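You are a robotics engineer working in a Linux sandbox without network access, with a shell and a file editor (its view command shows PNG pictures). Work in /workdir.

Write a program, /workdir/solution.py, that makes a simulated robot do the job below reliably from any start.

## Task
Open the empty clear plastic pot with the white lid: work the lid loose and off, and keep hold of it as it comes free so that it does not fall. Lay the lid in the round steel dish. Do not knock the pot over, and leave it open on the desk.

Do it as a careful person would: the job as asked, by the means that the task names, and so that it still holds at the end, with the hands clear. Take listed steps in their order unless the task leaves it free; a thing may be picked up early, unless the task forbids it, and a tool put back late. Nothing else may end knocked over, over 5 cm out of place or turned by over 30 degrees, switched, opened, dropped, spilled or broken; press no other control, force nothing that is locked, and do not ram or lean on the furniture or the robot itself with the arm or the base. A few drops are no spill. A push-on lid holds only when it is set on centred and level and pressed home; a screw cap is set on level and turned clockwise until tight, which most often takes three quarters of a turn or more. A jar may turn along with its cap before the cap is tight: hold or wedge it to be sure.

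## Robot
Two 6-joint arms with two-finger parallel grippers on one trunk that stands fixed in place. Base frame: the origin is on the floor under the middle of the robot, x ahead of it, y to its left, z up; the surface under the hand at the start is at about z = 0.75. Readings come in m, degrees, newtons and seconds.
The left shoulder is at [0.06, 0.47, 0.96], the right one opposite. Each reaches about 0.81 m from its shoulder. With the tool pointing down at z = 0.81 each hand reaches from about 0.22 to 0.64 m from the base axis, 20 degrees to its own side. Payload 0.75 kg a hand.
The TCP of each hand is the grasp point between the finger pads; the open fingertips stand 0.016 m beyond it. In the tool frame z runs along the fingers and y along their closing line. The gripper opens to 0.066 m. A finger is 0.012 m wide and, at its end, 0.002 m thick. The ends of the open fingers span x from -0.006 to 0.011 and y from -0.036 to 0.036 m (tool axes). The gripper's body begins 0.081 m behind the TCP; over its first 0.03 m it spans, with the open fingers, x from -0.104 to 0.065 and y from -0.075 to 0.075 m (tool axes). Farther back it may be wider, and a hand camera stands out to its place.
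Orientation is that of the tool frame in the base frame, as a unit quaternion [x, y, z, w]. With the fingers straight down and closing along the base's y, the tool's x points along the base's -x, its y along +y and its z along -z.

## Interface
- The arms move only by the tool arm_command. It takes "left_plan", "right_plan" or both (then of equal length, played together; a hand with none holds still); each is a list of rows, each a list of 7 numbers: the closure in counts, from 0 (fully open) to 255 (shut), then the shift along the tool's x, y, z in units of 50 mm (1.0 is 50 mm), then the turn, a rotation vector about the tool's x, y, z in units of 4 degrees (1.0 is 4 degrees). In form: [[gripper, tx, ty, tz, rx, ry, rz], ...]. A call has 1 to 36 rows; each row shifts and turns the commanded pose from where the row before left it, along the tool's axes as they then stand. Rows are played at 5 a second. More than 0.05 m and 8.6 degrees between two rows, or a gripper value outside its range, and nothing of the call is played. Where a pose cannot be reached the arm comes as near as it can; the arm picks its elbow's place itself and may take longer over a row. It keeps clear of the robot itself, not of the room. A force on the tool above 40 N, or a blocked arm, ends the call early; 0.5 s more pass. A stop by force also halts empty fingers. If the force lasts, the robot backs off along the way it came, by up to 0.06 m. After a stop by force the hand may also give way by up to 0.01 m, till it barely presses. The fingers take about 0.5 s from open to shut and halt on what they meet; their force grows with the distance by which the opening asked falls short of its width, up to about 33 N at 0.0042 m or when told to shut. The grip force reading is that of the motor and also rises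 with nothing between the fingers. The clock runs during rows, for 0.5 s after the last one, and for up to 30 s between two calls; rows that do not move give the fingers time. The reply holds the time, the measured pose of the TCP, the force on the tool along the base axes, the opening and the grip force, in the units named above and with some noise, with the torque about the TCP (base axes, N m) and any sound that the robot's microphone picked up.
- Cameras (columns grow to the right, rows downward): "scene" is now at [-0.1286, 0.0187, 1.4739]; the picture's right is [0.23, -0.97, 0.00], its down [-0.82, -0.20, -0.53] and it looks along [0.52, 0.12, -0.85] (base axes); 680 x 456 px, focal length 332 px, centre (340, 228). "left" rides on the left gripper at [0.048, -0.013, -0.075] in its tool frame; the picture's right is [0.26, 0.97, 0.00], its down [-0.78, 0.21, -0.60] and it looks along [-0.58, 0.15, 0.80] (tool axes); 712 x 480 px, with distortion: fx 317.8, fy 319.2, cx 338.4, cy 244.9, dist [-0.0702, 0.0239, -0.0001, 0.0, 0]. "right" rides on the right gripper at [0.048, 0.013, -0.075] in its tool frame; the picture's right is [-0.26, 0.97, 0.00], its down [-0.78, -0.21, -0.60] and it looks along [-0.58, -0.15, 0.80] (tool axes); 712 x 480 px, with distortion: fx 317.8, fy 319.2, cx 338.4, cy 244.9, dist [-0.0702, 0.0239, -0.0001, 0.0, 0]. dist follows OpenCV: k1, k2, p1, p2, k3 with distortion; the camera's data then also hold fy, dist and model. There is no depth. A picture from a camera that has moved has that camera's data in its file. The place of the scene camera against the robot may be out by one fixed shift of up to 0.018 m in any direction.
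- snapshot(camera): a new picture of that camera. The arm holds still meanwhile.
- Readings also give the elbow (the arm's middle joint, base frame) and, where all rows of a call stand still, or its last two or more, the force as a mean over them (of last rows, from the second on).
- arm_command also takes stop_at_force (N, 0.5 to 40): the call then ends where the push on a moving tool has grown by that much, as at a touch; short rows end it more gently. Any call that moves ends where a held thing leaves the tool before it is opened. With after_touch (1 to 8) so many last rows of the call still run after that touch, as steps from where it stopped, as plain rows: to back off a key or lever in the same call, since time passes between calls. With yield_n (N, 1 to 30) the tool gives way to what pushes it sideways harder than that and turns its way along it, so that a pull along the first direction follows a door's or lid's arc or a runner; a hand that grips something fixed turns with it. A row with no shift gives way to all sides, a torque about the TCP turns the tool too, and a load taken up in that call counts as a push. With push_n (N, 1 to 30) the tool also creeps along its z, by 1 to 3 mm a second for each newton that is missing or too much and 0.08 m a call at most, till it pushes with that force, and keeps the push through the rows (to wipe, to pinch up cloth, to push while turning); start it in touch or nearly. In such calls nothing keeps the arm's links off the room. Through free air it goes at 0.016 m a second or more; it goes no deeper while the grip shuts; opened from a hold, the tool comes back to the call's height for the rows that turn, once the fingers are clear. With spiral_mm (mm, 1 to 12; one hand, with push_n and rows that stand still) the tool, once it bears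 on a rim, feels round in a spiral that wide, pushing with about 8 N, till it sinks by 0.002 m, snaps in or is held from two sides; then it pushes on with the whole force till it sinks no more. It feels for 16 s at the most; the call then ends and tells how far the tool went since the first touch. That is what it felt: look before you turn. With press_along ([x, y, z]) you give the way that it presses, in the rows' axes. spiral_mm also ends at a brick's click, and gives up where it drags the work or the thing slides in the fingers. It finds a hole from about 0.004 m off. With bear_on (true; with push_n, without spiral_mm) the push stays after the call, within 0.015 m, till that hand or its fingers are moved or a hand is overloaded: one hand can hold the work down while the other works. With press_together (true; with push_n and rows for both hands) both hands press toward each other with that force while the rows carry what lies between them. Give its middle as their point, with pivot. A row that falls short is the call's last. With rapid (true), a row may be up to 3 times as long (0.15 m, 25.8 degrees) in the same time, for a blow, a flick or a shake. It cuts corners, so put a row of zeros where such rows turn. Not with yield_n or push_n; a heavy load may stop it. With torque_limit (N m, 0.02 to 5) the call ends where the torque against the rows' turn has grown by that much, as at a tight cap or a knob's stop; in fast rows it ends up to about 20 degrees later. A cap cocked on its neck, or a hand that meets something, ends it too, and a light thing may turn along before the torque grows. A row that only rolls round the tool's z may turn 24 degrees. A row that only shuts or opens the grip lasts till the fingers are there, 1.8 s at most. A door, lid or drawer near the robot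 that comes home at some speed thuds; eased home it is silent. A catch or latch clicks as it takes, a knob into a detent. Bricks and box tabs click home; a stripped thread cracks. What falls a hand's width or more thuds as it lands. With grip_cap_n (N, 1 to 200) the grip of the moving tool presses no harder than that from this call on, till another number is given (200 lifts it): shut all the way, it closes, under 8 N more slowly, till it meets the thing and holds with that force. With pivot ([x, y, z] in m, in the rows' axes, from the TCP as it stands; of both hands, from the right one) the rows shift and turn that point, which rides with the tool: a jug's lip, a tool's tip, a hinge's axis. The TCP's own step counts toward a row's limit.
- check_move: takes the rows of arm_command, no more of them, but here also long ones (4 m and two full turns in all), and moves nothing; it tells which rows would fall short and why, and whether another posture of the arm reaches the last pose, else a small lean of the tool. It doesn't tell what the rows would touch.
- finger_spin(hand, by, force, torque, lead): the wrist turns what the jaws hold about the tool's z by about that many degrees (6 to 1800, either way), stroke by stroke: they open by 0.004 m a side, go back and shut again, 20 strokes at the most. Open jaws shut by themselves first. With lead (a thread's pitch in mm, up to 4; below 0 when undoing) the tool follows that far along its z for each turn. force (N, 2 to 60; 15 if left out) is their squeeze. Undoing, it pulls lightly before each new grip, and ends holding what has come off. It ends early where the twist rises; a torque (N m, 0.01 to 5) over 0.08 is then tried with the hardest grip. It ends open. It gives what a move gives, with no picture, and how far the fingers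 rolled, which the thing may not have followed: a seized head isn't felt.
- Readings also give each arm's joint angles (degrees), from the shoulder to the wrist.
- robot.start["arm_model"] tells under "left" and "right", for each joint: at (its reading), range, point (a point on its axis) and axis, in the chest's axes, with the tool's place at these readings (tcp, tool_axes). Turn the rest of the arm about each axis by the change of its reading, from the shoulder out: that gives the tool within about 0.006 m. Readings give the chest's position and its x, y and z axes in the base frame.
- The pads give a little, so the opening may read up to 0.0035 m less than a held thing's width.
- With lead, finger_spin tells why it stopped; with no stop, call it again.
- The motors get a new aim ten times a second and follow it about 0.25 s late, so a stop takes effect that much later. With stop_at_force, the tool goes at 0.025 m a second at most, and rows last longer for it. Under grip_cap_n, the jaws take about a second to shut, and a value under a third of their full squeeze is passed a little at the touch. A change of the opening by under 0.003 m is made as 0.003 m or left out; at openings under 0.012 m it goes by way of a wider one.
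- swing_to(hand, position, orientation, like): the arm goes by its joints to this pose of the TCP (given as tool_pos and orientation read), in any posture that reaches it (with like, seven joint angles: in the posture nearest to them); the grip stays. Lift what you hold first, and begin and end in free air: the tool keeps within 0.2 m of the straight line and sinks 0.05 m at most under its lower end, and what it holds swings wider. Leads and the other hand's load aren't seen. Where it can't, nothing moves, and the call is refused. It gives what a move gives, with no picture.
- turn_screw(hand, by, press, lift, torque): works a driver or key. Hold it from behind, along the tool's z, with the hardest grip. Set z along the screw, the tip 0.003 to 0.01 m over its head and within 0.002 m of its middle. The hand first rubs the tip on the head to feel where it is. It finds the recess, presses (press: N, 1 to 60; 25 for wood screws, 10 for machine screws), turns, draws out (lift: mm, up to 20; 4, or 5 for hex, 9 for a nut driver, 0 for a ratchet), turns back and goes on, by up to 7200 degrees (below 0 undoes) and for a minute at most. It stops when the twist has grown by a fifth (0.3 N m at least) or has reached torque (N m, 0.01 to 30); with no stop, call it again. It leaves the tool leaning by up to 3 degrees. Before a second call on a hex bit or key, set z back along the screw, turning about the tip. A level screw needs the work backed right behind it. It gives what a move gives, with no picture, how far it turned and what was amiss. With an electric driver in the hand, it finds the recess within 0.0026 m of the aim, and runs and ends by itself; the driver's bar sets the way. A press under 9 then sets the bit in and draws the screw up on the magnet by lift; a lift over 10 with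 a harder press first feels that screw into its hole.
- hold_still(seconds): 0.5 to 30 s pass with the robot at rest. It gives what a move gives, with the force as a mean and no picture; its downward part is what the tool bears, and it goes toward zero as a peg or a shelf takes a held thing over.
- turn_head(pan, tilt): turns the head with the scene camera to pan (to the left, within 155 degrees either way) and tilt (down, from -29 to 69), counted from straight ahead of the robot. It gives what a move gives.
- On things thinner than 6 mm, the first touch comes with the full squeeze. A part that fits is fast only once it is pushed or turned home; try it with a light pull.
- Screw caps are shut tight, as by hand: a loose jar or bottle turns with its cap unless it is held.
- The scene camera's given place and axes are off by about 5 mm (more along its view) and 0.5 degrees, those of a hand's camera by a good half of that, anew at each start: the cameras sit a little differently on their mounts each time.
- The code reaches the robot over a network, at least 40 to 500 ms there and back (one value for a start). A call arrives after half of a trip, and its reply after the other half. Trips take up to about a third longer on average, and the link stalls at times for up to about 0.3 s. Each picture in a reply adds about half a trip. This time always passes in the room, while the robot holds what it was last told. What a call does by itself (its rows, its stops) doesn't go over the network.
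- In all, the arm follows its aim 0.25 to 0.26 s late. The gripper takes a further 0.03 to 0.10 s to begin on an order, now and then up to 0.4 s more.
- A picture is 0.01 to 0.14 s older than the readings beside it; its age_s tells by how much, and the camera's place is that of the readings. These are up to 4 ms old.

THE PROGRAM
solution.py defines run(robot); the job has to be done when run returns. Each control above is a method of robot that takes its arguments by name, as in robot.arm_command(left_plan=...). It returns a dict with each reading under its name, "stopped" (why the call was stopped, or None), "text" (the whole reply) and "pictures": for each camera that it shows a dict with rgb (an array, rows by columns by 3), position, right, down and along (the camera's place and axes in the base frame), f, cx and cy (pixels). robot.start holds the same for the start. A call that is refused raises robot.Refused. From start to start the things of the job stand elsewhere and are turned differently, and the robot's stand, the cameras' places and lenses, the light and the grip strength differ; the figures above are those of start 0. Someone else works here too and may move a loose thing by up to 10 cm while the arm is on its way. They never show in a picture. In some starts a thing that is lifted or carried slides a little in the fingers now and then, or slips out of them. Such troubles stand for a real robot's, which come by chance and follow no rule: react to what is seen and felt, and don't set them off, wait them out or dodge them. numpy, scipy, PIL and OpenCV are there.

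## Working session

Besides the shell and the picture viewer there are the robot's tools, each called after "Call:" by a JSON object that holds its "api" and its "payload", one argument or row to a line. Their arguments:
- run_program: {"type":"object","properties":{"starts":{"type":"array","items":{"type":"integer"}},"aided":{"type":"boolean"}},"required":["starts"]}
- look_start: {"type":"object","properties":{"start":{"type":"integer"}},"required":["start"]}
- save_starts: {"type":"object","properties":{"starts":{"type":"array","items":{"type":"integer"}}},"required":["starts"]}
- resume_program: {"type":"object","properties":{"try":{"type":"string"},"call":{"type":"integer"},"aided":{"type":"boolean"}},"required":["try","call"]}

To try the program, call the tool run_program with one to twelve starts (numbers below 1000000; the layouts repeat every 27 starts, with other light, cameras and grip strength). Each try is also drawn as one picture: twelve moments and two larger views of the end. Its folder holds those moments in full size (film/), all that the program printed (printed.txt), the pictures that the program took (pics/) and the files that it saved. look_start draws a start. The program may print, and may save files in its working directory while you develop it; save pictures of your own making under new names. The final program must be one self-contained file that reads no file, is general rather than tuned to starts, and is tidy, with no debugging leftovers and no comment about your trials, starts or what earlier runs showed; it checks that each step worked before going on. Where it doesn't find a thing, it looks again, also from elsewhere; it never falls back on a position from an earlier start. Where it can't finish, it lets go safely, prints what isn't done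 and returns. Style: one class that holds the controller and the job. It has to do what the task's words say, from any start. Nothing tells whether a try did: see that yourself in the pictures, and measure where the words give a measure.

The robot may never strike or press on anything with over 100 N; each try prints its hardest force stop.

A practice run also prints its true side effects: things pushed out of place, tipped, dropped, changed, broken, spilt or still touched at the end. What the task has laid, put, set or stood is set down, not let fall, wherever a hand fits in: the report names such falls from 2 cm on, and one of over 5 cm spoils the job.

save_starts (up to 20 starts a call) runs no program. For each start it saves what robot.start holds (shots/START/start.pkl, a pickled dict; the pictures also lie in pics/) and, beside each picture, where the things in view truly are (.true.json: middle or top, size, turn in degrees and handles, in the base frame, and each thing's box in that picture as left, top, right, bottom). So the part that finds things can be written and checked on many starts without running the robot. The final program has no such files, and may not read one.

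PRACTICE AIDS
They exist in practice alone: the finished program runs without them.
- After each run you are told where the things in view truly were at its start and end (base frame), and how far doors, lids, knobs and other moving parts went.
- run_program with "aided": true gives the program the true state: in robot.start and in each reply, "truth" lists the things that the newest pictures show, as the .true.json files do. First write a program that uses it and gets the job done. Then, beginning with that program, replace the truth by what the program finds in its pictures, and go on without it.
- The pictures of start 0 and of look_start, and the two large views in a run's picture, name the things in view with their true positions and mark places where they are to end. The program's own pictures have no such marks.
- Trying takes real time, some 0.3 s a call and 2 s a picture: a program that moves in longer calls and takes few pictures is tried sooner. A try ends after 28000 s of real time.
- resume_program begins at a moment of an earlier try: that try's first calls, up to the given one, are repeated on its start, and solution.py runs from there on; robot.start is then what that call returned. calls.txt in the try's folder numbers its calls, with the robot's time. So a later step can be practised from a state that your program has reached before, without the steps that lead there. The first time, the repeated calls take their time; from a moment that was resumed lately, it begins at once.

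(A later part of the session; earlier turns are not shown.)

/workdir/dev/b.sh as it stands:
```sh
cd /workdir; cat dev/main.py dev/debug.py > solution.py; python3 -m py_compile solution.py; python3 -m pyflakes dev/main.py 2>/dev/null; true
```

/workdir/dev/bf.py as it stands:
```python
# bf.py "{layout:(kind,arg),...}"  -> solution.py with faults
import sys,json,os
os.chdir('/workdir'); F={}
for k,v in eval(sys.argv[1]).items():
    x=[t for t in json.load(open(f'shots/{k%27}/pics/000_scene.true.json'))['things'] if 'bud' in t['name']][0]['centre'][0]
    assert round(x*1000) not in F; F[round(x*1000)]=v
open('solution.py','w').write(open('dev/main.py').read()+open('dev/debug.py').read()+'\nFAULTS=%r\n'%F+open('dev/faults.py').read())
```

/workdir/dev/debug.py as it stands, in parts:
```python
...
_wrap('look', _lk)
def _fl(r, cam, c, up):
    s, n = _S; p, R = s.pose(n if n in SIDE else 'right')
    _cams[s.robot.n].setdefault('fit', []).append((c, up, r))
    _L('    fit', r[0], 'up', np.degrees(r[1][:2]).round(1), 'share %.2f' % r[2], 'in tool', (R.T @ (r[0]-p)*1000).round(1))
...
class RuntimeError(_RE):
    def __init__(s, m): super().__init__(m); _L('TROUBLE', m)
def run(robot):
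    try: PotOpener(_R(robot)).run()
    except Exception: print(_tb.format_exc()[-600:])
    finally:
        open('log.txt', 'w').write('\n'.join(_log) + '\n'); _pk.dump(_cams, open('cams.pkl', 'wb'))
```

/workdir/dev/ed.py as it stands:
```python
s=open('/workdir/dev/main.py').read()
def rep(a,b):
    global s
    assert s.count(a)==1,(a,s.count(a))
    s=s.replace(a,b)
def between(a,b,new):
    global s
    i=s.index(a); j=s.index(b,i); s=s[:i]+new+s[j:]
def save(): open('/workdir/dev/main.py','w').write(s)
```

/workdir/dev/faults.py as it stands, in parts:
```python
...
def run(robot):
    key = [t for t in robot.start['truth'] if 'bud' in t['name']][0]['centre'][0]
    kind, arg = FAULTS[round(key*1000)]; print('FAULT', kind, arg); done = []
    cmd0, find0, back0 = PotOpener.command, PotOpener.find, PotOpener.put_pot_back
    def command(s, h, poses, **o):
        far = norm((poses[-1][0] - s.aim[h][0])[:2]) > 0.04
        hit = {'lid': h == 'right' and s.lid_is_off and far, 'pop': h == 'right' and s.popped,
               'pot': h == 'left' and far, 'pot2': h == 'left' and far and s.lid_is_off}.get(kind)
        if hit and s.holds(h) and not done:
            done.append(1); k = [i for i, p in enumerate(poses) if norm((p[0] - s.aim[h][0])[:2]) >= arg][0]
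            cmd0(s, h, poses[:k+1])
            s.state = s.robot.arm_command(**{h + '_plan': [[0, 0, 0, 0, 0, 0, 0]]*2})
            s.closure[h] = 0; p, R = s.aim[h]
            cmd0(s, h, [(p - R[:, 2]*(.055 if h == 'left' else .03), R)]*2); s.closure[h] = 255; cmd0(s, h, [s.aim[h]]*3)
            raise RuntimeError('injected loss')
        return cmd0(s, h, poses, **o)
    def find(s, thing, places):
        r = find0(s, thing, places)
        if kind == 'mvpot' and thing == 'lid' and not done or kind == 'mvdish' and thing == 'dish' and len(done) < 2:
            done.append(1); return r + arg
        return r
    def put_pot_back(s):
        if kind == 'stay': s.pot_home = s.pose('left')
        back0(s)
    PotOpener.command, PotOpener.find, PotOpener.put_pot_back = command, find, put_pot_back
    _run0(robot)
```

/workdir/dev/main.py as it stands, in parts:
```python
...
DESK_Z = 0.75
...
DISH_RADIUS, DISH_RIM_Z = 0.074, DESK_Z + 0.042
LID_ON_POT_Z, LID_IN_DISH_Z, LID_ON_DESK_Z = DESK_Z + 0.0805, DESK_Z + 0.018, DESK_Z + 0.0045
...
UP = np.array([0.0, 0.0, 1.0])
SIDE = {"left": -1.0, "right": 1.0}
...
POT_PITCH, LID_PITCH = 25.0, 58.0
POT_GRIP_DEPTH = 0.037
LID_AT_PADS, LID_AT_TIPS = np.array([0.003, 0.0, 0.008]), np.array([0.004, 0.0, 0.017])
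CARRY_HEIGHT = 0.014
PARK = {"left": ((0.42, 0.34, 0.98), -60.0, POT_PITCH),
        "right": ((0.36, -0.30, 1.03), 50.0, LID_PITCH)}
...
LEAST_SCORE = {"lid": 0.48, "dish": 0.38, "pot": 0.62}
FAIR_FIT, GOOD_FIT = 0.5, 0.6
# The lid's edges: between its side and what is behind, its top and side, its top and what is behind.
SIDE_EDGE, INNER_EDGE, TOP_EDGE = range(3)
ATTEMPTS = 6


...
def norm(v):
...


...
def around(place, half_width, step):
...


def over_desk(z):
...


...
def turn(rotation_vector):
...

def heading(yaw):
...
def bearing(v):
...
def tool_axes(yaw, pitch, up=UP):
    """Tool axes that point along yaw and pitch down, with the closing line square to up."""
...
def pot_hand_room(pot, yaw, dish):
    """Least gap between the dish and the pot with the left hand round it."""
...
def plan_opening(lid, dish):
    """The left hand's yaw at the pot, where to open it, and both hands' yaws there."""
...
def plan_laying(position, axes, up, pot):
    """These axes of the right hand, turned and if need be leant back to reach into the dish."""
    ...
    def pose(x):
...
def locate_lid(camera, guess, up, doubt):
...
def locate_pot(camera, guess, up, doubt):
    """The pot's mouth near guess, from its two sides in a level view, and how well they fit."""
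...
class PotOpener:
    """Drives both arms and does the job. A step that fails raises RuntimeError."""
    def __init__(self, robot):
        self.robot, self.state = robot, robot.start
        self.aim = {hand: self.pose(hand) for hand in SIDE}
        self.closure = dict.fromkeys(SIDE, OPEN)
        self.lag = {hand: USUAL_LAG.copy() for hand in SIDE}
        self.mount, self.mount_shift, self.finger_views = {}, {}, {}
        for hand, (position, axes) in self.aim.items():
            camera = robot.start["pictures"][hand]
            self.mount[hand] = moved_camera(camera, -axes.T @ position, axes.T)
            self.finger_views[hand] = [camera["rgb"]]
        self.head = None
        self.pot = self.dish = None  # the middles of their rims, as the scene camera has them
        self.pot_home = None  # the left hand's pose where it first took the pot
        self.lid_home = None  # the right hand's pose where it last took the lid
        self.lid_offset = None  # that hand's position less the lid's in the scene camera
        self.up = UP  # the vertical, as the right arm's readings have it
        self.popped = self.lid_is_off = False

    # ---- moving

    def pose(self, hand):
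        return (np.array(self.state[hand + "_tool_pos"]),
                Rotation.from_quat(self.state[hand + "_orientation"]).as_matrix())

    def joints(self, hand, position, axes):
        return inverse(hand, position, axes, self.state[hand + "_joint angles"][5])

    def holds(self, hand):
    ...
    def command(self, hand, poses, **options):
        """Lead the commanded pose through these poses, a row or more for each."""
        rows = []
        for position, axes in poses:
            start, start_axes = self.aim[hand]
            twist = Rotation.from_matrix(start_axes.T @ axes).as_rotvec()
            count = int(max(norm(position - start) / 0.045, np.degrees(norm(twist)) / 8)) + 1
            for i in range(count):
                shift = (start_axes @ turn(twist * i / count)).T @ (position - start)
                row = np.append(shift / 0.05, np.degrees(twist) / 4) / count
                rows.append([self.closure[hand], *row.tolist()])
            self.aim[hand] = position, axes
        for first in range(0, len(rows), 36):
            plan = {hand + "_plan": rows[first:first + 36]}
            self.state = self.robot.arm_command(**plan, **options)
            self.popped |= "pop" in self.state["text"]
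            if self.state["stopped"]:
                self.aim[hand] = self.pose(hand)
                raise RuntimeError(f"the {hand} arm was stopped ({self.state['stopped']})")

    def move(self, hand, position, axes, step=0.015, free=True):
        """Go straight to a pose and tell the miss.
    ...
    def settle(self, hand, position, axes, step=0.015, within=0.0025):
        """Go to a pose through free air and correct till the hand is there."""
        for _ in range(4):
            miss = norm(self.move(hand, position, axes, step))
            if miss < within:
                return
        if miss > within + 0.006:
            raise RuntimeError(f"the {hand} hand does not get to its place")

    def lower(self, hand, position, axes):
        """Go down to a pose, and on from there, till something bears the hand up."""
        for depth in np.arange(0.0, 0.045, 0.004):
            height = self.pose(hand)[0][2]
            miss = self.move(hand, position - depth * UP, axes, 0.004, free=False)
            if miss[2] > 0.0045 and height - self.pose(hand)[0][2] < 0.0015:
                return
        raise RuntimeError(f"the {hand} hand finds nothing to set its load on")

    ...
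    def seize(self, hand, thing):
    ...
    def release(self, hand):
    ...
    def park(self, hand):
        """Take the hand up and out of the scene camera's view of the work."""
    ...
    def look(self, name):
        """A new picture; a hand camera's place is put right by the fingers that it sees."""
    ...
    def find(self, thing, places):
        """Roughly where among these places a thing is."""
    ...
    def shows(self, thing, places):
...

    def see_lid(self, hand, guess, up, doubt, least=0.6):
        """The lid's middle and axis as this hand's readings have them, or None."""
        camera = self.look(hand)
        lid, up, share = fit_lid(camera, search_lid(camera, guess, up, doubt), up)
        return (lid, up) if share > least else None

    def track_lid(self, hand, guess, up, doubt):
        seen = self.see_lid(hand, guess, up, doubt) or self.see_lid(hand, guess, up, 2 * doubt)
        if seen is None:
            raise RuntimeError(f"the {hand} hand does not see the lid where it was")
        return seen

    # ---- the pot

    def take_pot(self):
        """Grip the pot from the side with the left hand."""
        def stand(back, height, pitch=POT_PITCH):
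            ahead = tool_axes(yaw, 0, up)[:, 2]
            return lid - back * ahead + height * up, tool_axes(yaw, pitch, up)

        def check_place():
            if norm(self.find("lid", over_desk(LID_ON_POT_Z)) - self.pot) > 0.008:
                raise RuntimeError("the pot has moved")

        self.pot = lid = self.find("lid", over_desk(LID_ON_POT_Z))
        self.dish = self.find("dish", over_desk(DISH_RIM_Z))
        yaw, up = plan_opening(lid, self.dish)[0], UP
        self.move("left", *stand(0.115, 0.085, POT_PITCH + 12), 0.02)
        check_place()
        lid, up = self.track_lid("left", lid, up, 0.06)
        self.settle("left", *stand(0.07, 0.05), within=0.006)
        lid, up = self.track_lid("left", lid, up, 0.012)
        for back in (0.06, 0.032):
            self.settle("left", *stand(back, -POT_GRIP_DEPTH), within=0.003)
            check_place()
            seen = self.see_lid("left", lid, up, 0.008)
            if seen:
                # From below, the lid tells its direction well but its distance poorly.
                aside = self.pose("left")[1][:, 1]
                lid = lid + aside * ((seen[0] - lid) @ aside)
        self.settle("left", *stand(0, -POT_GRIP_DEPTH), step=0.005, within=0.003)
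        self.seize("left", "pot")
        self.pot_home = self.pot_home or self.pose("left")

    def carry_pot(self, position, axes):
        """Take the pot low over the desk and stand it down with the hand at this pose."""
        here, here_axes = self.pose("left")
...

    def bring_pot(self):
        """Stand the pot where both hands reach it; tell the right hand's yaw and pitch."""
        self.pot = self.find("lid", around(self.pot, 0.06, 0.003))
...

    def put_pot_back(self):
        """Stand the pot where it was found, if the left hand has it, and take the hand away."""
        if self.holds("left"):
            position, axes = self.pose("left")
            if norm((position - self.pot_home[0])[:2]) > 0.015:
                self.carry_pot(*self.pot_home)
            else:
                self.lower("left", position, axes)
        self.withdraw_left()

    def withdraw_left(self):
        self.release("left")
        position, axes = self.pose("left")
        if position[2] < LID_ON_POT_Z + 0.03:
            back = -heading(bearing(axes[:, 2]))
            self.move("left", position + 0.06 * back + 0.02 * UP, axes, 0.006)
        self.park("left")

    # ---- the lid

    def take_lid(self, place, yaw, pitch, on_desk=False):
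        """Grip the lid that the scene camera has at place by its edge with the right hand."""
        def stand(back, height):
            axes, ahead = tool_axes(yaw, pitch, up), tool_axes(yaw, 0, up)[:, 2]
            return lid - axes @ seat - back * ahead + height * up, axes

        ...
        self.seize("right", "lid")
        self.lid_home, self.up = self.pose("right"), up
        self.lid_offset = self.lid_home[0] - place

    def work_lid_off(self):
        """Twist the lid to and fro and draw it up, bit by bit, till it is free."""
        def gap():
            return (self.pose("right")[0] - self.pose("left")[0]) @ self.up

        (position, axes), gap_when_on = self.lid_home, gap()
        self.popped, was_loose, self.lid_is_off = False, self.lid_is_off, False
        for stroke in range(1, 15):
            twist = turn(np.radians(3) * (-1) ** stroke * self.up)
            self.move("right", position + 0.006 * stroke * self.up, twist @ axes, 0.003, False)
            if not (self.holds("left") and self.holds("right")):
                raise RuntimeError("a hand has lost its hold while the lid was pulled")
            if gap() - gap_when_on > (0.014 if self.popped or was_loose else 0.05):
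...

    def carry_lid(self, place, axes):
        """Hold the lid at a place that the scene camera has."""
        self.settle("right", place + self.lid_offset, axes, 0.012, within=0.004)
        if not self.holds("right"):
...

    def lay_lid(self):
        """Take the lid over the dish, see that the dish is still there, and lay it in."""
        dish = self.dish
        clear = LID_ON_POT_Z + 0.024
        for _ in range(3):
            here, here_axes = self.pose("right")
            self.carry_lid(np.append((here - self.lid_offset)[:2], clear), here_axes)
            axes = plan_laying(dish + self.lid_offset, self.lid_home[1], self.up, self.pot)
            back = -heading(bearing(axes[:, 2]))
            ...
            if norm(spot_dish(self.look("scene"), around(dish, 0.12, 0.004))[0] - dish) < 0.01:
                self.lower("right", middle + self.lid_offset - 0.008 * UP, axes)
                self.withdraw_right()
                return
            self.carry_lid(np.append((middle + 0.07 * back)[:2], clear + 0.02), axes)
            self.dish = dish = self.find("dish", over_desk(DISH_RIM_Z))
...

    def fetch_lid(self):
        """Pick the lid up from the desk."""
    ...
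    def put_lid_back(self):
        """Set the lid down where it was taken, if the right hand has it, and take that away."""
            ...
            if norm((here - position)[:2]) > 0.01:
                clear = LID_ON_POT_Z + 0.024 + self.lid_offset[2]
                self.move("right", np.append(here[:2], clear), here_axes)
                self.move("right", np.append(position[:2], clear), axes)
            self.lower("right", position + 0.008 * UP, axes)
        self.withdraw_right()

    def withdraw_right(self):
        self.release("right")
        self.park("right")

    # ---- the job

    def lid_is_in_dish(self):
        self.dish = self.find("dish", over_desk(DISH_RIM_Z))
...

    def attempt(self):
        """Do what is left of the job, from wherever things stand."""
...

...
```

```bash
cd /workdir; python3 - <<'E'
exec(open('dev/ed.py').read())
rep('''FAIR_FIT, GOOD_FIT = 0.5, 0.6
# The lid's edges: between its side and what is behind, its top and side, its top and what is behind.
''','''FAIR_LID_FIT, GOOD_LID_FIT, FAIR_POT_FIT = 0.5, 0.6, 0.65
# Kinds of the lid's edges in a picture: side to background, top to side, top to background.
''')
rep("CARRY_HEIGHT = 0.014\n","LOW_CARRY, HIGH_CARRY = 0.014, 0.06\n")
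between("        self.pot_home = None  #","    # ---- moving",'''        self.pot_place = None  # likewise, where the pot stood when it was first taken
        self.pot_home = None  # the left hand's pose there
        self.lid_home = None  # the right hand's pose where it last took the lid
        self.offset = dict.fromkeys(SIDE, np.zeros(3))  # a hand's position less its load's
        self.up = dict.fromkeys(SIDE, UP)  # the vertical, as an arm's readings have it
        self.popped = self.lid_is_off = False

''')
rep('''                self.aim[hand] = self.pose(hand)
                raise''','''                self.aim = {either: self.pose(either) for either in SIDE}
                raise''')
between("    def see_lid(","    def bring_pot(",'''    def track_lid(self, hand, guess, up, doubt):
        """The lid's middle and axis as this hand's readings have them."""
        fits = [locate_lid(self.look(hand), guess, up, doubt)]
        if fits[0][2] < GOOD_LID_FIT:
            fits.append(locate_lid(self.look(hand), guess, up, 2 * doubt))
        lid, up, score = max(fits, key=lambda fit: fit[2])
        if score < FAIR_LID_FIT:
            raise RuntimeError(f"the {hand} hand does not see the lid where it was")
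        return lid, up

    def track_pot(self, guess, up, is_open):
        """The pot's mouth as the left hand's readings have it, seen from beside the pot."""
        camera = self.look("left")
        mouth, score = locate_pot(camera, guess, up, 0.02 if is_open else 0.01)
        if is_open:
            if score < FAIR_POT_FIT:
                raise RuntimeError("the left hand does not see the pot where it was")
            return mouth
        lid, _, lid_score = locate_lid(camera, guess, up, 0.008)
        seen = [mouth] * int(score > FAIR_POT_FIT) + [lid] * int(lid_score > FAIR_LID_FIT)
        # This view tells the direction best; the distance is better known from above.
        aside = self.pose("left")[1][:, 1]
        return guess + aside * ((np.mean(seen or [guess], axis=0) - guess) @ aside)

    # ---- the pot

    def take_pot(self, veer=0.0, is_open=False):
        """Grip the pot from the side with the left hand, which first looks from veer aside."""
        def stand(back, height, pitch=POT_PITCH, swivel=0.0):
            ahead = tool_axes(yaw + swivel, 0, up)[:, 2]
            return mouth - back * ahead + height * up, tool_axes(yaw + swivel, pitch, up)

        def find_pot():
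            if is_open:
                return self.find("pot", around(self.pot, 0.06, 0.002))
            return self.find("lid", over_desk(LID_ON_POT_Z))

        def check_place():
            if norm(find_pot() - self.pot) > 0.008:
                raise RuntimeError("the pot has moved")

        self.pot, self.dish = find_pot(), self.find("dish", over_desk(DISH_RIM_Z))
        mouth, yaw, up = self.pot, plan_opening(self.pot, self.dish)[0], self.up["left"]
        self.move("left", *stand(0.115, 0.085, POT_PITCH + 12, veer), 0.02)
        check_place()
        if is_open:
            mouth = self.pot + self.offset["left"] + POT_GRIP_DEPTH * up
        else:
            mouth, up = self.track_lid("left", mouth, up, 0.06)
            self.settle("left", *stand(0.07, 0.05, swivel=veer), within=0.006)
            mouth, up = self.track_lid("left", mouth, up, 0.012)
        for back in (0.06, 0.032):
            self.settle("left", *stand(back, -POT_GRIP_DEPTH), within=0.003)
            if not is_open:
                check_place()
            mouth = self.track_pot(mouth, up, is_open)
        self.settle("left", *stand(0, -POT_GRIP_DEPTH), step=0.005, within=0.003)
        self.seize("left", "pot")
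        self.offset["left"], self.up["left"] = self.pose("left")[0] - self.pot, up
        if self.pot_home is None:
            self.pot_place, self.pot_home = self.pot, self.pose("left")

    def carry_pot(self, position, axes):
        """Take the pot along, as low as the dish allows, and stand it down at this hand pose."""
        here, here_axes = self.pose("left")
        way = self.pot + np.outer(np.linspace(0.2, 1, 9), position - here)
        room = pot_hand_room(way, bearing(axes[:, 2] + here_axes[:, 2]), self.dish).min()
        lift = (LOW_CARRY if room > 0.005 else HIGH_CARRY) * UP
        try:
            self.settle("left", here + lift, here_axes, 0.005, within=0.005)
            self.settle("left", position + lift, axes, 0.01, within=0.005)
            self.lower("left", position, axes)
        finally:
            self.pot = self.pot + (self.pose("left")[0] - here) * [1, 1, 0]
        if not self.holds("left"):
            raise RuntimeError("the pot has slipped")

''')
between("    def put_pot_back(","    # ---- the lid",'''    def put_pot_back(self):
        """Stand the pot where it was found, if the left hand has it, and take the hand away."""
        if self.holds("left") and norm(self.pot - self.pot_place) > 0.015:
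            position, axes = self.pot_home
            shifts = around(np.zeros(3), 0.028, 0.004)
            room = pot_hand_room(self.pot_place + shifts, bearing(axes[:, 2]), self.dish)
            shift = shifts[np.argmin(norm(shifts) + 10 * np.maximum(0.012 - room, 0))]
            self.carry_pot(position + shift, axes)
            self.release("left")
            self.pot_place = self.pot
        self.withdraw_left()

    def withdraw_left(self):
        """Take the left hand away, and leave the pot standing where it is."""
        if self.holds("left"):
            self.lower("left", *self.pose("left"))
        self.release("left")
        position, axes = self.pose("left")
        if position[2] < LID_ON_POT_Z + 0.03:
            back = -heading(bearing(axes[:, 2]))
            self.move("left", position + 0.06 * back + 0.02 * UP, axes, 0.006)
        self.park("left")

''')
rep('''        for _ in range(4):
            lid, up = self.track_lid("right", lid, up, 0.006)
            if norm(stand(0, 0)[0] - self.pose("right")[0]) < 0.003:
                break
''','''        other_hand = self.pose("left")[0]
        for _ in range(4):
            lid, up = self.track_lid("right", lid, up, 0.006)
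            in_touch = norm(self.pose("left")[0] - other_hand) > 0.003
            if in_touch or norm(stand(0, 0)[0] - self.pose("right")[0]) < 0.003:
                break
''')
rep('''        self.lid_home, self.up = self.pose("right"), up
        self.lid_offset = self.lid_home[0] - place
''','''        self.lid_home = self.pose("right")
        self.offset["right"], self.up["right"] = self.lid_home[0] - place, up
''')
between('''        def gap():''','''            if not (self.holds("left") and''','''        def gap():
            return (self.pose("right")[0] - self.pose("left")[0]) @ up

        (position, axes), up = self.lid_home, self.up["right"]
        gap_when_on, was_loose = gap(), self.lid_is_off
        self.popped = self.lid_is_off = False
        for stroke in range(1, 15):
            twist = turn(np.radians(3) * (-1) ** stroke * up)
            self.move("right", position + 0.006 * stroke * up, twist @ axes, 0.003, free=False)
''')
rep('place + self.lid_offset, axes','place + self.offset["right"], axes')
rep('''        dish = self.dish
        clear =''','''        dish, offset = self.dish, self.offset["right"]
        clear =''')
rep("(here - self.lid_offset)","(here - offset)")
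rep("plan_laying(dish + self.lid_offset, self.lid_home[1], self.up, self.pot)",'plan_laying(dish + offset, self.lid_home[1], self.up["right"], self.pot)')
rep("middle + self.lid_offset","middle + offset")
rep("self.lid_offset[2]",'self.offset["right"][2]')
between("    def attempt(self):","def run(robot):",'''    def attempt(self, veer):
        """Do what is left of the job, from wherever things stand."""
        self.lid_is_off |= self.popped
        if self.lid_is_off and self.holds("right"):
            self.lay_lid()
        else:
            self.put_lid_back()
            self.put_pot_back()
            if not self.lid_is_off or self.shows("lid", around(self.pot, 0.012, 0.002)):
                self.take_pot(veer)
                yaw, pitch = self.bring_pot()
                self.take_lid(self.pot, yaw, pitch)
                self.work_lid_off()
                self.lay_lid()
        self.put_pot_back()
        if norm(self.pot - self.pot_place) > 0.025:
            self.take_pot(is_open=True)
            self.put_pot_back()
        if not self.lid_is_in_dish():
            self.fetch_lid()
            self.lay_lid()
            if not self.lid_is_in_dish():
                raise RuntimeError("the lid is not in the dish")

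    def succeeds(self, step, *arguments):
        try:
            step(*arguments)
        except (RuntimeError, self.robot.Refused) as trouble:
            print(f"Setback: {trouble}.")
            return False
        return True

    def run(self):
        if not any(self.succeeds(self.attempt, veer) for veer in VEERS):
            for step in (self.put_lid_back, self.withdraw_right,
                         self.put_pot_back, self.withdraw_left):
                self.succeeds(step)
            print("Not done: the lid is not", "in the dish." if self.lid_is_off else "off.")
        elif not self.succeeds(self.find, "pot", around(self.pot, 0.04, 0.002)):
            print("Not sure: the lid is in the dish, but the pot is not seen upright.")
        else:
            print("Done: the lid lies in the dish and the pot stands open.")


''')
rep("ATTEMPTS = 6\n","# One attempt for each of these angles, by which the left hand varies its view of the lid.\nVEERS = (0.0, 15.0, -15.0, 0.0, 25.0, -25.0)\n")
save()
E
sed -i 's/_wrap(.fit_lid., _fl, False)/_wrap("locate_lid", _fl, False)\n_wrap("locate_pot", lambda r, *a: _L("    pot", r[0], "%.2f" % r[1]), False)/; s/def _fl(r, cam, c, up):/def _fl(r, cam, c, up, doubt):/' dev/debug.py; sh dev/b.sh; python3 -c "import solution"
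```

```text
(no output)
```

```bash
cd /workdir; python3 - <<'E'
exec(open('dev/ed.py').read())
rep('''        self.popped = self.lid_is_off = False

''','''        self.popped = self.lid_is_off = self.pot_is_away = False

''')
rep('''        try:
            self.settle("left", here + lift''','''        self.pot_is_away = True
        try:
            self.settle("left", here + lift''')
rep('''self.holds("left") and norm(self.pot - self.pot_place) > 0.015:''','''self.holds("left") and self.pot_is_away:''')
rep("around(np.zeros(3), 0.028, 0.004)","around(np.zeros(3), 0.024, 0.004)")
rep('''            self.pot_place = self.pot
        self.withdraw_left()
''','''            self.pot_is_away = False
        self.withdraw_left()

    def fetch_pot(self):
        """Bring the open pot back from where it has slipped out of the left hand."""
        self.pot = self.find("pot", around(self.pot, 0.06, 0.002))
        self.pot_is_away = norm(self.pot - self.pot_place) > 0.035
        if self.pot_is_away:
            self.take_pot(is_open=True)
            self.put_pot_back()
''')
rep('''        if norm(self.pot - self.pot_place) > 0.025:
            self.take_pot(is_open=True)
            self.put_pot_back()
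''','''        if self.pot_is_away:
            self.fetch_pot()
''')
rep("np.arange(0.0, 0.045, 0.004):","np.arange(0.0, max(position[2] - DESK_Z, 0.03) + 0.015, 0.004):")
rep('''axes)
                self.withdraw_right()
                return''','''axes)
                self.release("right")
                self.withdraw_right()
                return''')
rep('''    def withdraw_right(self):
        self.release''','''    def withdraw_right(self):
        """Take the right hand away, and leave the lid lying on what is under it."""
        if self.holds("right"):
            self.lower("right", *self.pose("right"))
        self.release''')
rep('''            self.lower("right", position + 0.008 * UP, axes)
''','''            self.lower("right", position + 0.008 * UP, axes)
            self.release("right")
''')
between("    def lid_is_in_dish","    def attempt",'''    def check_lid(self):
        """See whether the lid lies in the dish."""
        self.dish = self.find("dish", over_desk(DISH_RIM_Z))
        lid = self.find("lid", over_desk(LID_IN_DISH_Z))
        self.lid_is_laid = norm((lid - self.dish)[:2]) < 0.042
        return self.lid_is_laid

''')
s=s.replace("self.lid_is_in_dish()","self.check_lid()").replace("self.lid_is_off = self.pot_is_away = False","self.lid_is_off = self.lid_is_laid = self.pot_is_away = False")
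rep('''        if self.pot_is_away:
            self.fetch_pot()
''','')
rep('''                raise RuntimeError("the lid is not in the dish")
''','''                raise RuntimeError("the lid is not in the dish")
        if self.pot_is_away:
            self.fetch_pot()
''')
rep('''            print("Not done: the lid is not", "in the dish." if self.lid_is_off else "off.")
''','''            parts = {"the lid is not off": self.lid_is_off,
                     "the lid is not seen in the dish": self.lid_is_laid,
                     "the pot is not back in its place": not self.pot_is_away}
            print("Not done:", ", ".join(part for part, done in parts.items() if not done) + ".")
''')
save()
E
sh dev/b.sh; python3 -c "import solution"; awk 'length>100' dev/main.py
```

```text
(no output)
```

Call:
{"api": "run_program", "payload": {
  "starts": [267853,40,200029,500017]
}}

```text
start 267853: the program ran to its end; ended at 98 s after 59 calls; force stops 0; side effects: none; picture: runs/016_start267853/film.png
truly, at the start (base frame, m): cotton bud pot middle [0.363, 0.134, 0.791], turned -149.0 degrees; dish top [0.422, 0.0, 0.764], turned 90.0 degrees; bud pot lid middle [0.363, 0.134, 0.831], turned -149.0 degrees; steel parts dish middle [0.422, 0.0, 0.771], turned 90.0 degrees; dust brush middle [0.592, 0.286, 0.755], turned -79.0 degrees; screwdriver bit middle [0.607, 0.023, 0.759], turned to 0.0 degrees (shut 0.0, open 360.0); spare memory module middle [0.655, 0.39, 0.752], turned -109.0 degrees; returned memory module middle [0.635, 0.455, 0.752], turned -76.0 degrees; tighten key middle [0.615, 0.076, 0.77], slid to -0.0 (shut 0.0, open 0.002); paste spreader middle [0.675, 0.27, 0.754], turned -106.0 degrees; unscrew key middle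 [0.619, 0.097, 0.77], slid to -0.0 (shut 0.0, open 0.002); red solid state drive middle [0.65, -0.065, 0.753], turned 104.0 degrees; electric screwdriver middle [0.621, 0.109, 0.759], turned -99.0 degrees; control key middle [0.685, -0.216, 0.77], slid to -0.0 (shut 0.0, open 0.003)
truly, at the end (base frame, m): cotton bud pot middle [0.369, 0.131, 0.791], turned -149.0 degrees; dish top [0.422, 0.0, 0.764], turned 90.0 degrees; dust brush middle [0.592, 0.286, 0.755], turned -79.0 degrees; upper memory module middle [0.435, -0.519, 0.846], turned -95.0 degrees; lower memory module middle [0.434, -0.529, 0.843], turned -95.0 degrees; spare memory module middle [0.655, 0.39, 0.752], turned -109.0 degrees; returned memory module middle [0.635, 0.455, 0.752], turned -76.0 degrees; power supply middle [0.553, -0.404, 0.775], turned -137.0 degrees; paste spreader middle [0.675, 0.27, 0.754], turned -106.0 degrees; mainboard middle [0.466, -0.55, 0.801], turned -95.0 degrees; electric screwdriver middle [0.621, 0.109, 0.759], turned -99.0 degrees; bud pot lid middle [0.424, -0.008, 0.768], turned -145.0 degrees; steel parts dish middle [0.422, 0.0, 0.771], turned 90.0 degrees; test key middle [0.773, 0.22, 0.786], slid to -0.0 (shut 0.0, open 0.002); alt key middle [0.688, -0.264, 0.77], slid to -0.0 (shut 0.0, open 0.003); menu key middle [0.687, -0.24, 0.77], slid to -0.0 (shut 0.0, open 0.003)
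truly, parts that move: screwdriver bit turns from 0 (shut) to 360 (open) degrees: 0 at the start, 0 to 0 on the way, 0 at the end; tighten key slides from 0 (shut) to 2 (open) mm: -0 at the start, -0 to -0 on the way, -0 at the end; unscrew key slides from 0 (shut) to 2 (open) mm: -0 at the start, -0 to -0 on the way, -0 at the end; control key slides from 0 (shut) to 3 (open) mm: -0 at the start, -0 to -0 on the way, -0 at the end; short flex cable turns from -60 (shut) to 60 (open) degrees: -0 at the start, -0 to -0 on the way, -0 at the end; aerial lead turns from -60 (shut) to 60 (open) degrees: -0.1 at the start, -0.1 to -0.1 on the way, -0.1 at the end; long flex cable turns from -60 (shut) to 60 (open) degrees: 0.1 at the start, 0.1 to 0.1 on the way, 0.1 at the end; test key slides from 0 (shut) to 2 (open) mm: -0 at the start, -0 to -0 on the way, -0 at the end
Done: the lid lies in the dish and the pot stands open.

start 40: the program ran to its end; ended at 101 s after 65 calls; force stops 0; side effects: none; picture: runs/016_start40/film.png
truly, at the start (base frame, m): cotton bud pot middle [0.363, 0.134, 0.791], turned -149.0 degrees; dish top [0.422, 0.0, 0.764], turned 90.0 degrees; bud pot lid middle [0.363, 0.134, 0.831], turned -149.0 degrees; steel parts dish middle [0.422, 0.0, 0.771], turned 90.0 degrees; dust brush middle [0.592, 0.286, 0.755], turned -79.0 degrees; unscrew key middle [0.619, 0.097, 0.77], slid to -0.0 (shut 0.0, open 0.002); screwdriver bit middle [0.607, 0.023, 0.759], turned to 0.0 degrees (shut 0.0, open 360.0)
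truly, at the end (base frame, m): cotton bud pot middle [0.367, 0.131, 0.791], turned -150.0 degrees; dish top [0.422, 0.0, 0.764], turned 90.0 degrees; dust brush middle [0.592, 0.286, 0.755], turned -79.0 degrees; upper memory module middle [0.435, -0.519, 0.846], turned -95.0 degrees; lower memory module middle [0.434, -0.529, 0.843], turned -95.0 degrees; spare memory module middle [0.655, 0.39, 0.752], turned -109.0 degrees; returned memory module middle [0.635, 0.455, 0.752], turned -76.0 degrees; paste spreader middle [0.675, 0.27, 0.754], turned -106.0 degrees; power supply middle [0.553, -0.404, 0.775], turned -137.0 degrees; mainboard middle [0.466, -0.55, 0.801], turned -95.0 degrees; electric screwdriver middle [0.621, 0.109, 0.759], turned -99.0 degrees; unscrew key middle [0.619, 0.097, 0.77], slid to -0.0 (shut 0.0, open 0.002); tighten key middle [0.615, 0.076, 0.77], slid to -0.0 (shut 0.0, open 0.002); steel parts dish middle [0.422, 0.0, 0.771], turned 90.0 degrees; bud pot lid middle [0.424, -0.005, 0.768], turned -163.0 degrees; test key middle [0.773, 0.22, 0.786], slid to -0.0 (shut 0.0, open 0.002)
truly, parts that move: unscrew key slides from 0 (shut) to 2 (open) mm: -0 at the start, -0 to -0 on the way, -0 at the end; screwdriver bit turns from 0 (shut) to 360 (open) degrees: 0 at the start, 0 to 0 on the way, 0 at the end; short flex cable turns from -60 (shut) to 60 (open) degrees: -0 at the start, -0 to -0 on the way, -0 at the end; aerial lead turns from -60 (shut) to 60 (open) degrees: -0.1 at the start, -0.1 to -0.1 on the way, -0.1 at the end; upper front memory clip turns from 0 (shut) to 10 (open) degrees: 0 at the start, 0 to 0 on the way, 0 at the end; lower front memory clip turns from 0 (shut) to 10 (open) degrees: 0 at the start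, 0 to 0 on the way, 0 at the end; brass cooler screw turns from 0 (shut) to 1080 (open) degrees: 0 at the start, 0 to 0 on the way, 0 at the end; copper cooler screw turns from 0 (shut) to 1080 (open) degrees: 0 at the start, 0 to 0 on the way, 0 at the end
Done: the lid lies in the dish and the pot stands open.

start 200029: the program ran to its end; ended at 112 s after 60 calls; force stops 0; side effects: none; picture: runs/016_start200029/film.png
truly, at the start (base frame, m): cotton bud pot middle [0.363, 0.134, 0.791], turned -149.0 degrees; dish top [0.422, 0.0, 0.764], turned 90.0 degrees; steel parts dish middle [0.422, 0.0, 0.771], turned 90.0 degrees; bud pot lid middle [0.363, 0.134, 0.831], turned -149.0 degrees; dust brush middle [0.592, 0.286, 0.755], turned -79.0 degrees; screwdriver bit middle [0.607, 0.023, 0.759], turned to 0.0 degrees (shut 0.0, open 360.0); returned memory module middle [0.635, 0.455, 0.752], turned -76.0 degrees; spare memory module middle [0.655, 0.39, 0.752], turned -109.0 degrees; tighten key middle [0.615, 0.076, 0.77], slid to -0.0 (shut 0.0, open 0.002); unscrew key middle [0.619, 0.097, 0.77], slid to -0.0 (shut 0.0, open 0.002); red solid state drive middle [0.65, -0.065, 0.753], turned 104.0 degrees; electric screwdriver middle [0.621, 0.109, 0.759], turned -99.0 degrees; paste spreader middle [0.675, 0.27, 0.754], turned -106.0 degrees; control key middle [0.685, -0.216, 0.77], slid to -0.0 (shut 0.0, open 0.003); menu key middle [0.687, -0.24, 0.77], slid to -0.0 (shut 0.0, open 0.003); shift key middle [0.705, -0.224, 0.771], slid to -0.0 (shut 0.0, open 0.003)
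truly, at the end (base frame, m): cotton bud pot middle [0.367, 0.13, 0.791], turned -150.0 degrees; dish top [0.422, 0.0, 0.764], turned 90.0 degrees; dust brush middle [0.592, 0.286, 0.755], turned -79.0 degrees; upper memory module middle [0.435, -0.519, 0.846], turned -95.0 degrees; lower memory module middle [0.434, -0.529, 0.843], turned -95.0 degrees; spare memory module middle [0.655, 0.39, 0.752], turned -109.0 degrees; returned memory module middle [0.635, 0.455, 0.752], turned -76.0 degrees; paste spreader middle [0.675, 0.27, 0.754], turned -106.0 degrees; power supply middle [0.553, -0.404, 0.775], turned -137.0 degrees; mainboard middle [0.466, -0.55, 0.801], turned -95.0 degrees; wide flex cable middle [0.394, -0.608, 0.843], turned to 0.0 degrees (shut -60.0, open 60.0); electric screwdriver middle [0.621, 0.109, 0.759], turned -99.0 degrees; tighten key middle [0.615, 0.076, 0.77], slid to -0.0 (shut 0.0, open 0.002); bud pot lid middle [0.426, -0.002, 0.768], turned -145.0 degrees; steel parts dish middle [0.422, 0.0, 0.771], turned 90.0 degrees; test key middle [0.773, 0.22, 0.786], slid to -0.0 (shut 0.0, open 0.002)
truly, parts that move: screwdriver bit turns from 0 (shut) to 360 (open) degrees: 0 at the start, 0 to 0 on the way, 0 at the end; tighten key slides from 0 (shut) to 2 (open) mm: -0 at the start, -0 to -0 on the way, -0 at the end; unscrew key slides from 0 (shut) to 2 (open) mm: -0 at the start, -0 to -0 on the way, -0 at the end; control key slides from 0 (shut) to 3 (open) mm: -0 at the start, -0 to -0 on the way, -0 at the end; menu key slides from 0 (shut) to 3 (open) mm: -0 at the start, -0 to -0 on the way, -0 at the end; shift key slides from 0 (shut) to 3 (open) mm: -0 at the start, -0 to -0 on the way, -0 at the end; long flex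 cable turns from -60 (shut) to 60 (open) degrees: 0.1 at the start, 0.1 to 0.1 on the way, 0.1 at the end; wide flex cable turns from -60 (shut) to 60 (open) degrees: 0 at the start, 0 to 0 on the way, 0 at the end
Done: the lid lies in the dish and the pot stands open.

start 500017: the program ran to its end; ended at 105 s after 69 calls; force stops 0; side effects: none; picture: runs/016_start500017/film.png
truly, at the start (base frame, m): cotton bud pot middle [0.454, 0.116, 0.791], turned 19.0 degrees; dish top [0.464, -0.091, 0.764], turned -167.0 degrees; bud pot lid middle [0.454, 0.116, 0.831], turned 19.0 degrees; steel parts dish middle [0.464, -0.091, 0.771], turned -167.0 degrees; screwdriver bit middle [0.657, -0.027, 0.759], turned to 0.0 degrees (shut 0.0, open 360.0); tighten key middle [0.665, 0.026, 0.77], slid to -0.0 (shut 0.0, open 0.002); unscrew key middle [0.669, 0.047, 0.77], slid to -0.0 (shut 0.0, open 0.002)
truly, at the end (base frame, m): cotton bud pot middle [0.454, 0.114, 0.791], turned 18.0 degrees; dish top [0.464, -0.091, 0.764], turned -167.0 degrees; dust brush middle [0.642, 0.236, 0.755], turned -79.0 degrees; returned memory module middle [0.685, 0.405, 0.752], turned -76.0 degrees; bud pot lid middle [0.467, -0.098, 0.768], turned 3.0 degrees; upper memory module middle [0.485, -0.569, 0.846], turned -95.0 degrees; spare memory module middle [0.705, 0.34, 0.752], turned -109.0 degrees; steel parts dish middle [0.464, -0.091, 0.771], turned -167.0 degrees; lower memory module middle [0.484, -0.579, 0.843], turned -95.0 degrees; long flex cable middle [0.418, -0.632, 0.833], turned to 0.1 degrees (shut -60.0, open 60.0); paste spreader middle [0.725, 0.22, 0.754], turned -106.0 degrees; power supply middle [0.603, -0.454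, 0.775], turned -137.0 degrees; mainboard middle [0.516, -0.6, 0.801], turned -95.0 degrees; wide flex cable middle [0.444, -0.658, 0.843], turned to 0.0 degrees (shut -60.0, open 60.0); electric screwdriver middle [0.671, 0.059, 0.759], turned -99.0 degrees; unscrew key middle [0.669, 0.047, 0.77], slid to -0.0 (shut 0.0, open 0.002)
truly, parts that move: screwdriver bit turns from 0 (shut) to 360 (open) degrees: 0 at the start, 0 to 0 on the way, 0 at the end; tighten key slides from 0 (shut) to 2 (open) mm: -0 at the start, -0 to -0 on the way, -0 at the end; unscrew key slides from 0 (shut) to 2 (open) mm: -0 at the start, -0 to -0 on the way, -0 at the end; wide flex cable turns from -60 (shut) to 60 (open) degrees: 0 at the start, 0 to 0 on the way, 0 at the end; long flex cable turns from -60 (shut) to 60 (open) degrees: 0.1 at the start, 0.1 to 0.1 on the way, 0.1 at the end; test key slides from 0 (shut) to 2 (open) mm: -0 at the start, -0 to -0 on the way, -0 at the end; short flex cable turns from -60 (shut) to 60 (open) degrees: -0 at the start, -0 to -0 on the way, -0 at the end; control key slides from 0 (shut) to 3 (open) mm: -0 at the start, -0 to -0 on the way, -0 at the end
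Done: the lid lies in the dish and the pot stands open.
```

```bash
cd /workdir; cp dev/main.py dev/main_v4.py; python3 - <<'E'
s=open('dev/faults.py').read()
s=s.replace("    PotOpener.command, Pot","""    track0 = PotOpener.track_lid
    def track_lid(s, h, g, u, d):
        l, u = track0(s, h, g, u, d)
        if kind == 'deep' and h == 'left' and d < .03 and not done:
            done.append(1); l = l + arg * heading(bearing(s.pose(h)[1][:, 2]))
        return l, u
    PotOpener.track_lid = track_lid
    PotOpener.command, Pot""")
open('dev/faults.py','w').write(s)
E
python3 dev/bf.py "{6:('pot2',0.02),14:('pot2',0.05),13:('deep',0.019),3:('mvpot',[0.05,0.06,0]),9:('mvdish',[0.05,-0.06,0])}"
```

```text
(no output)
```

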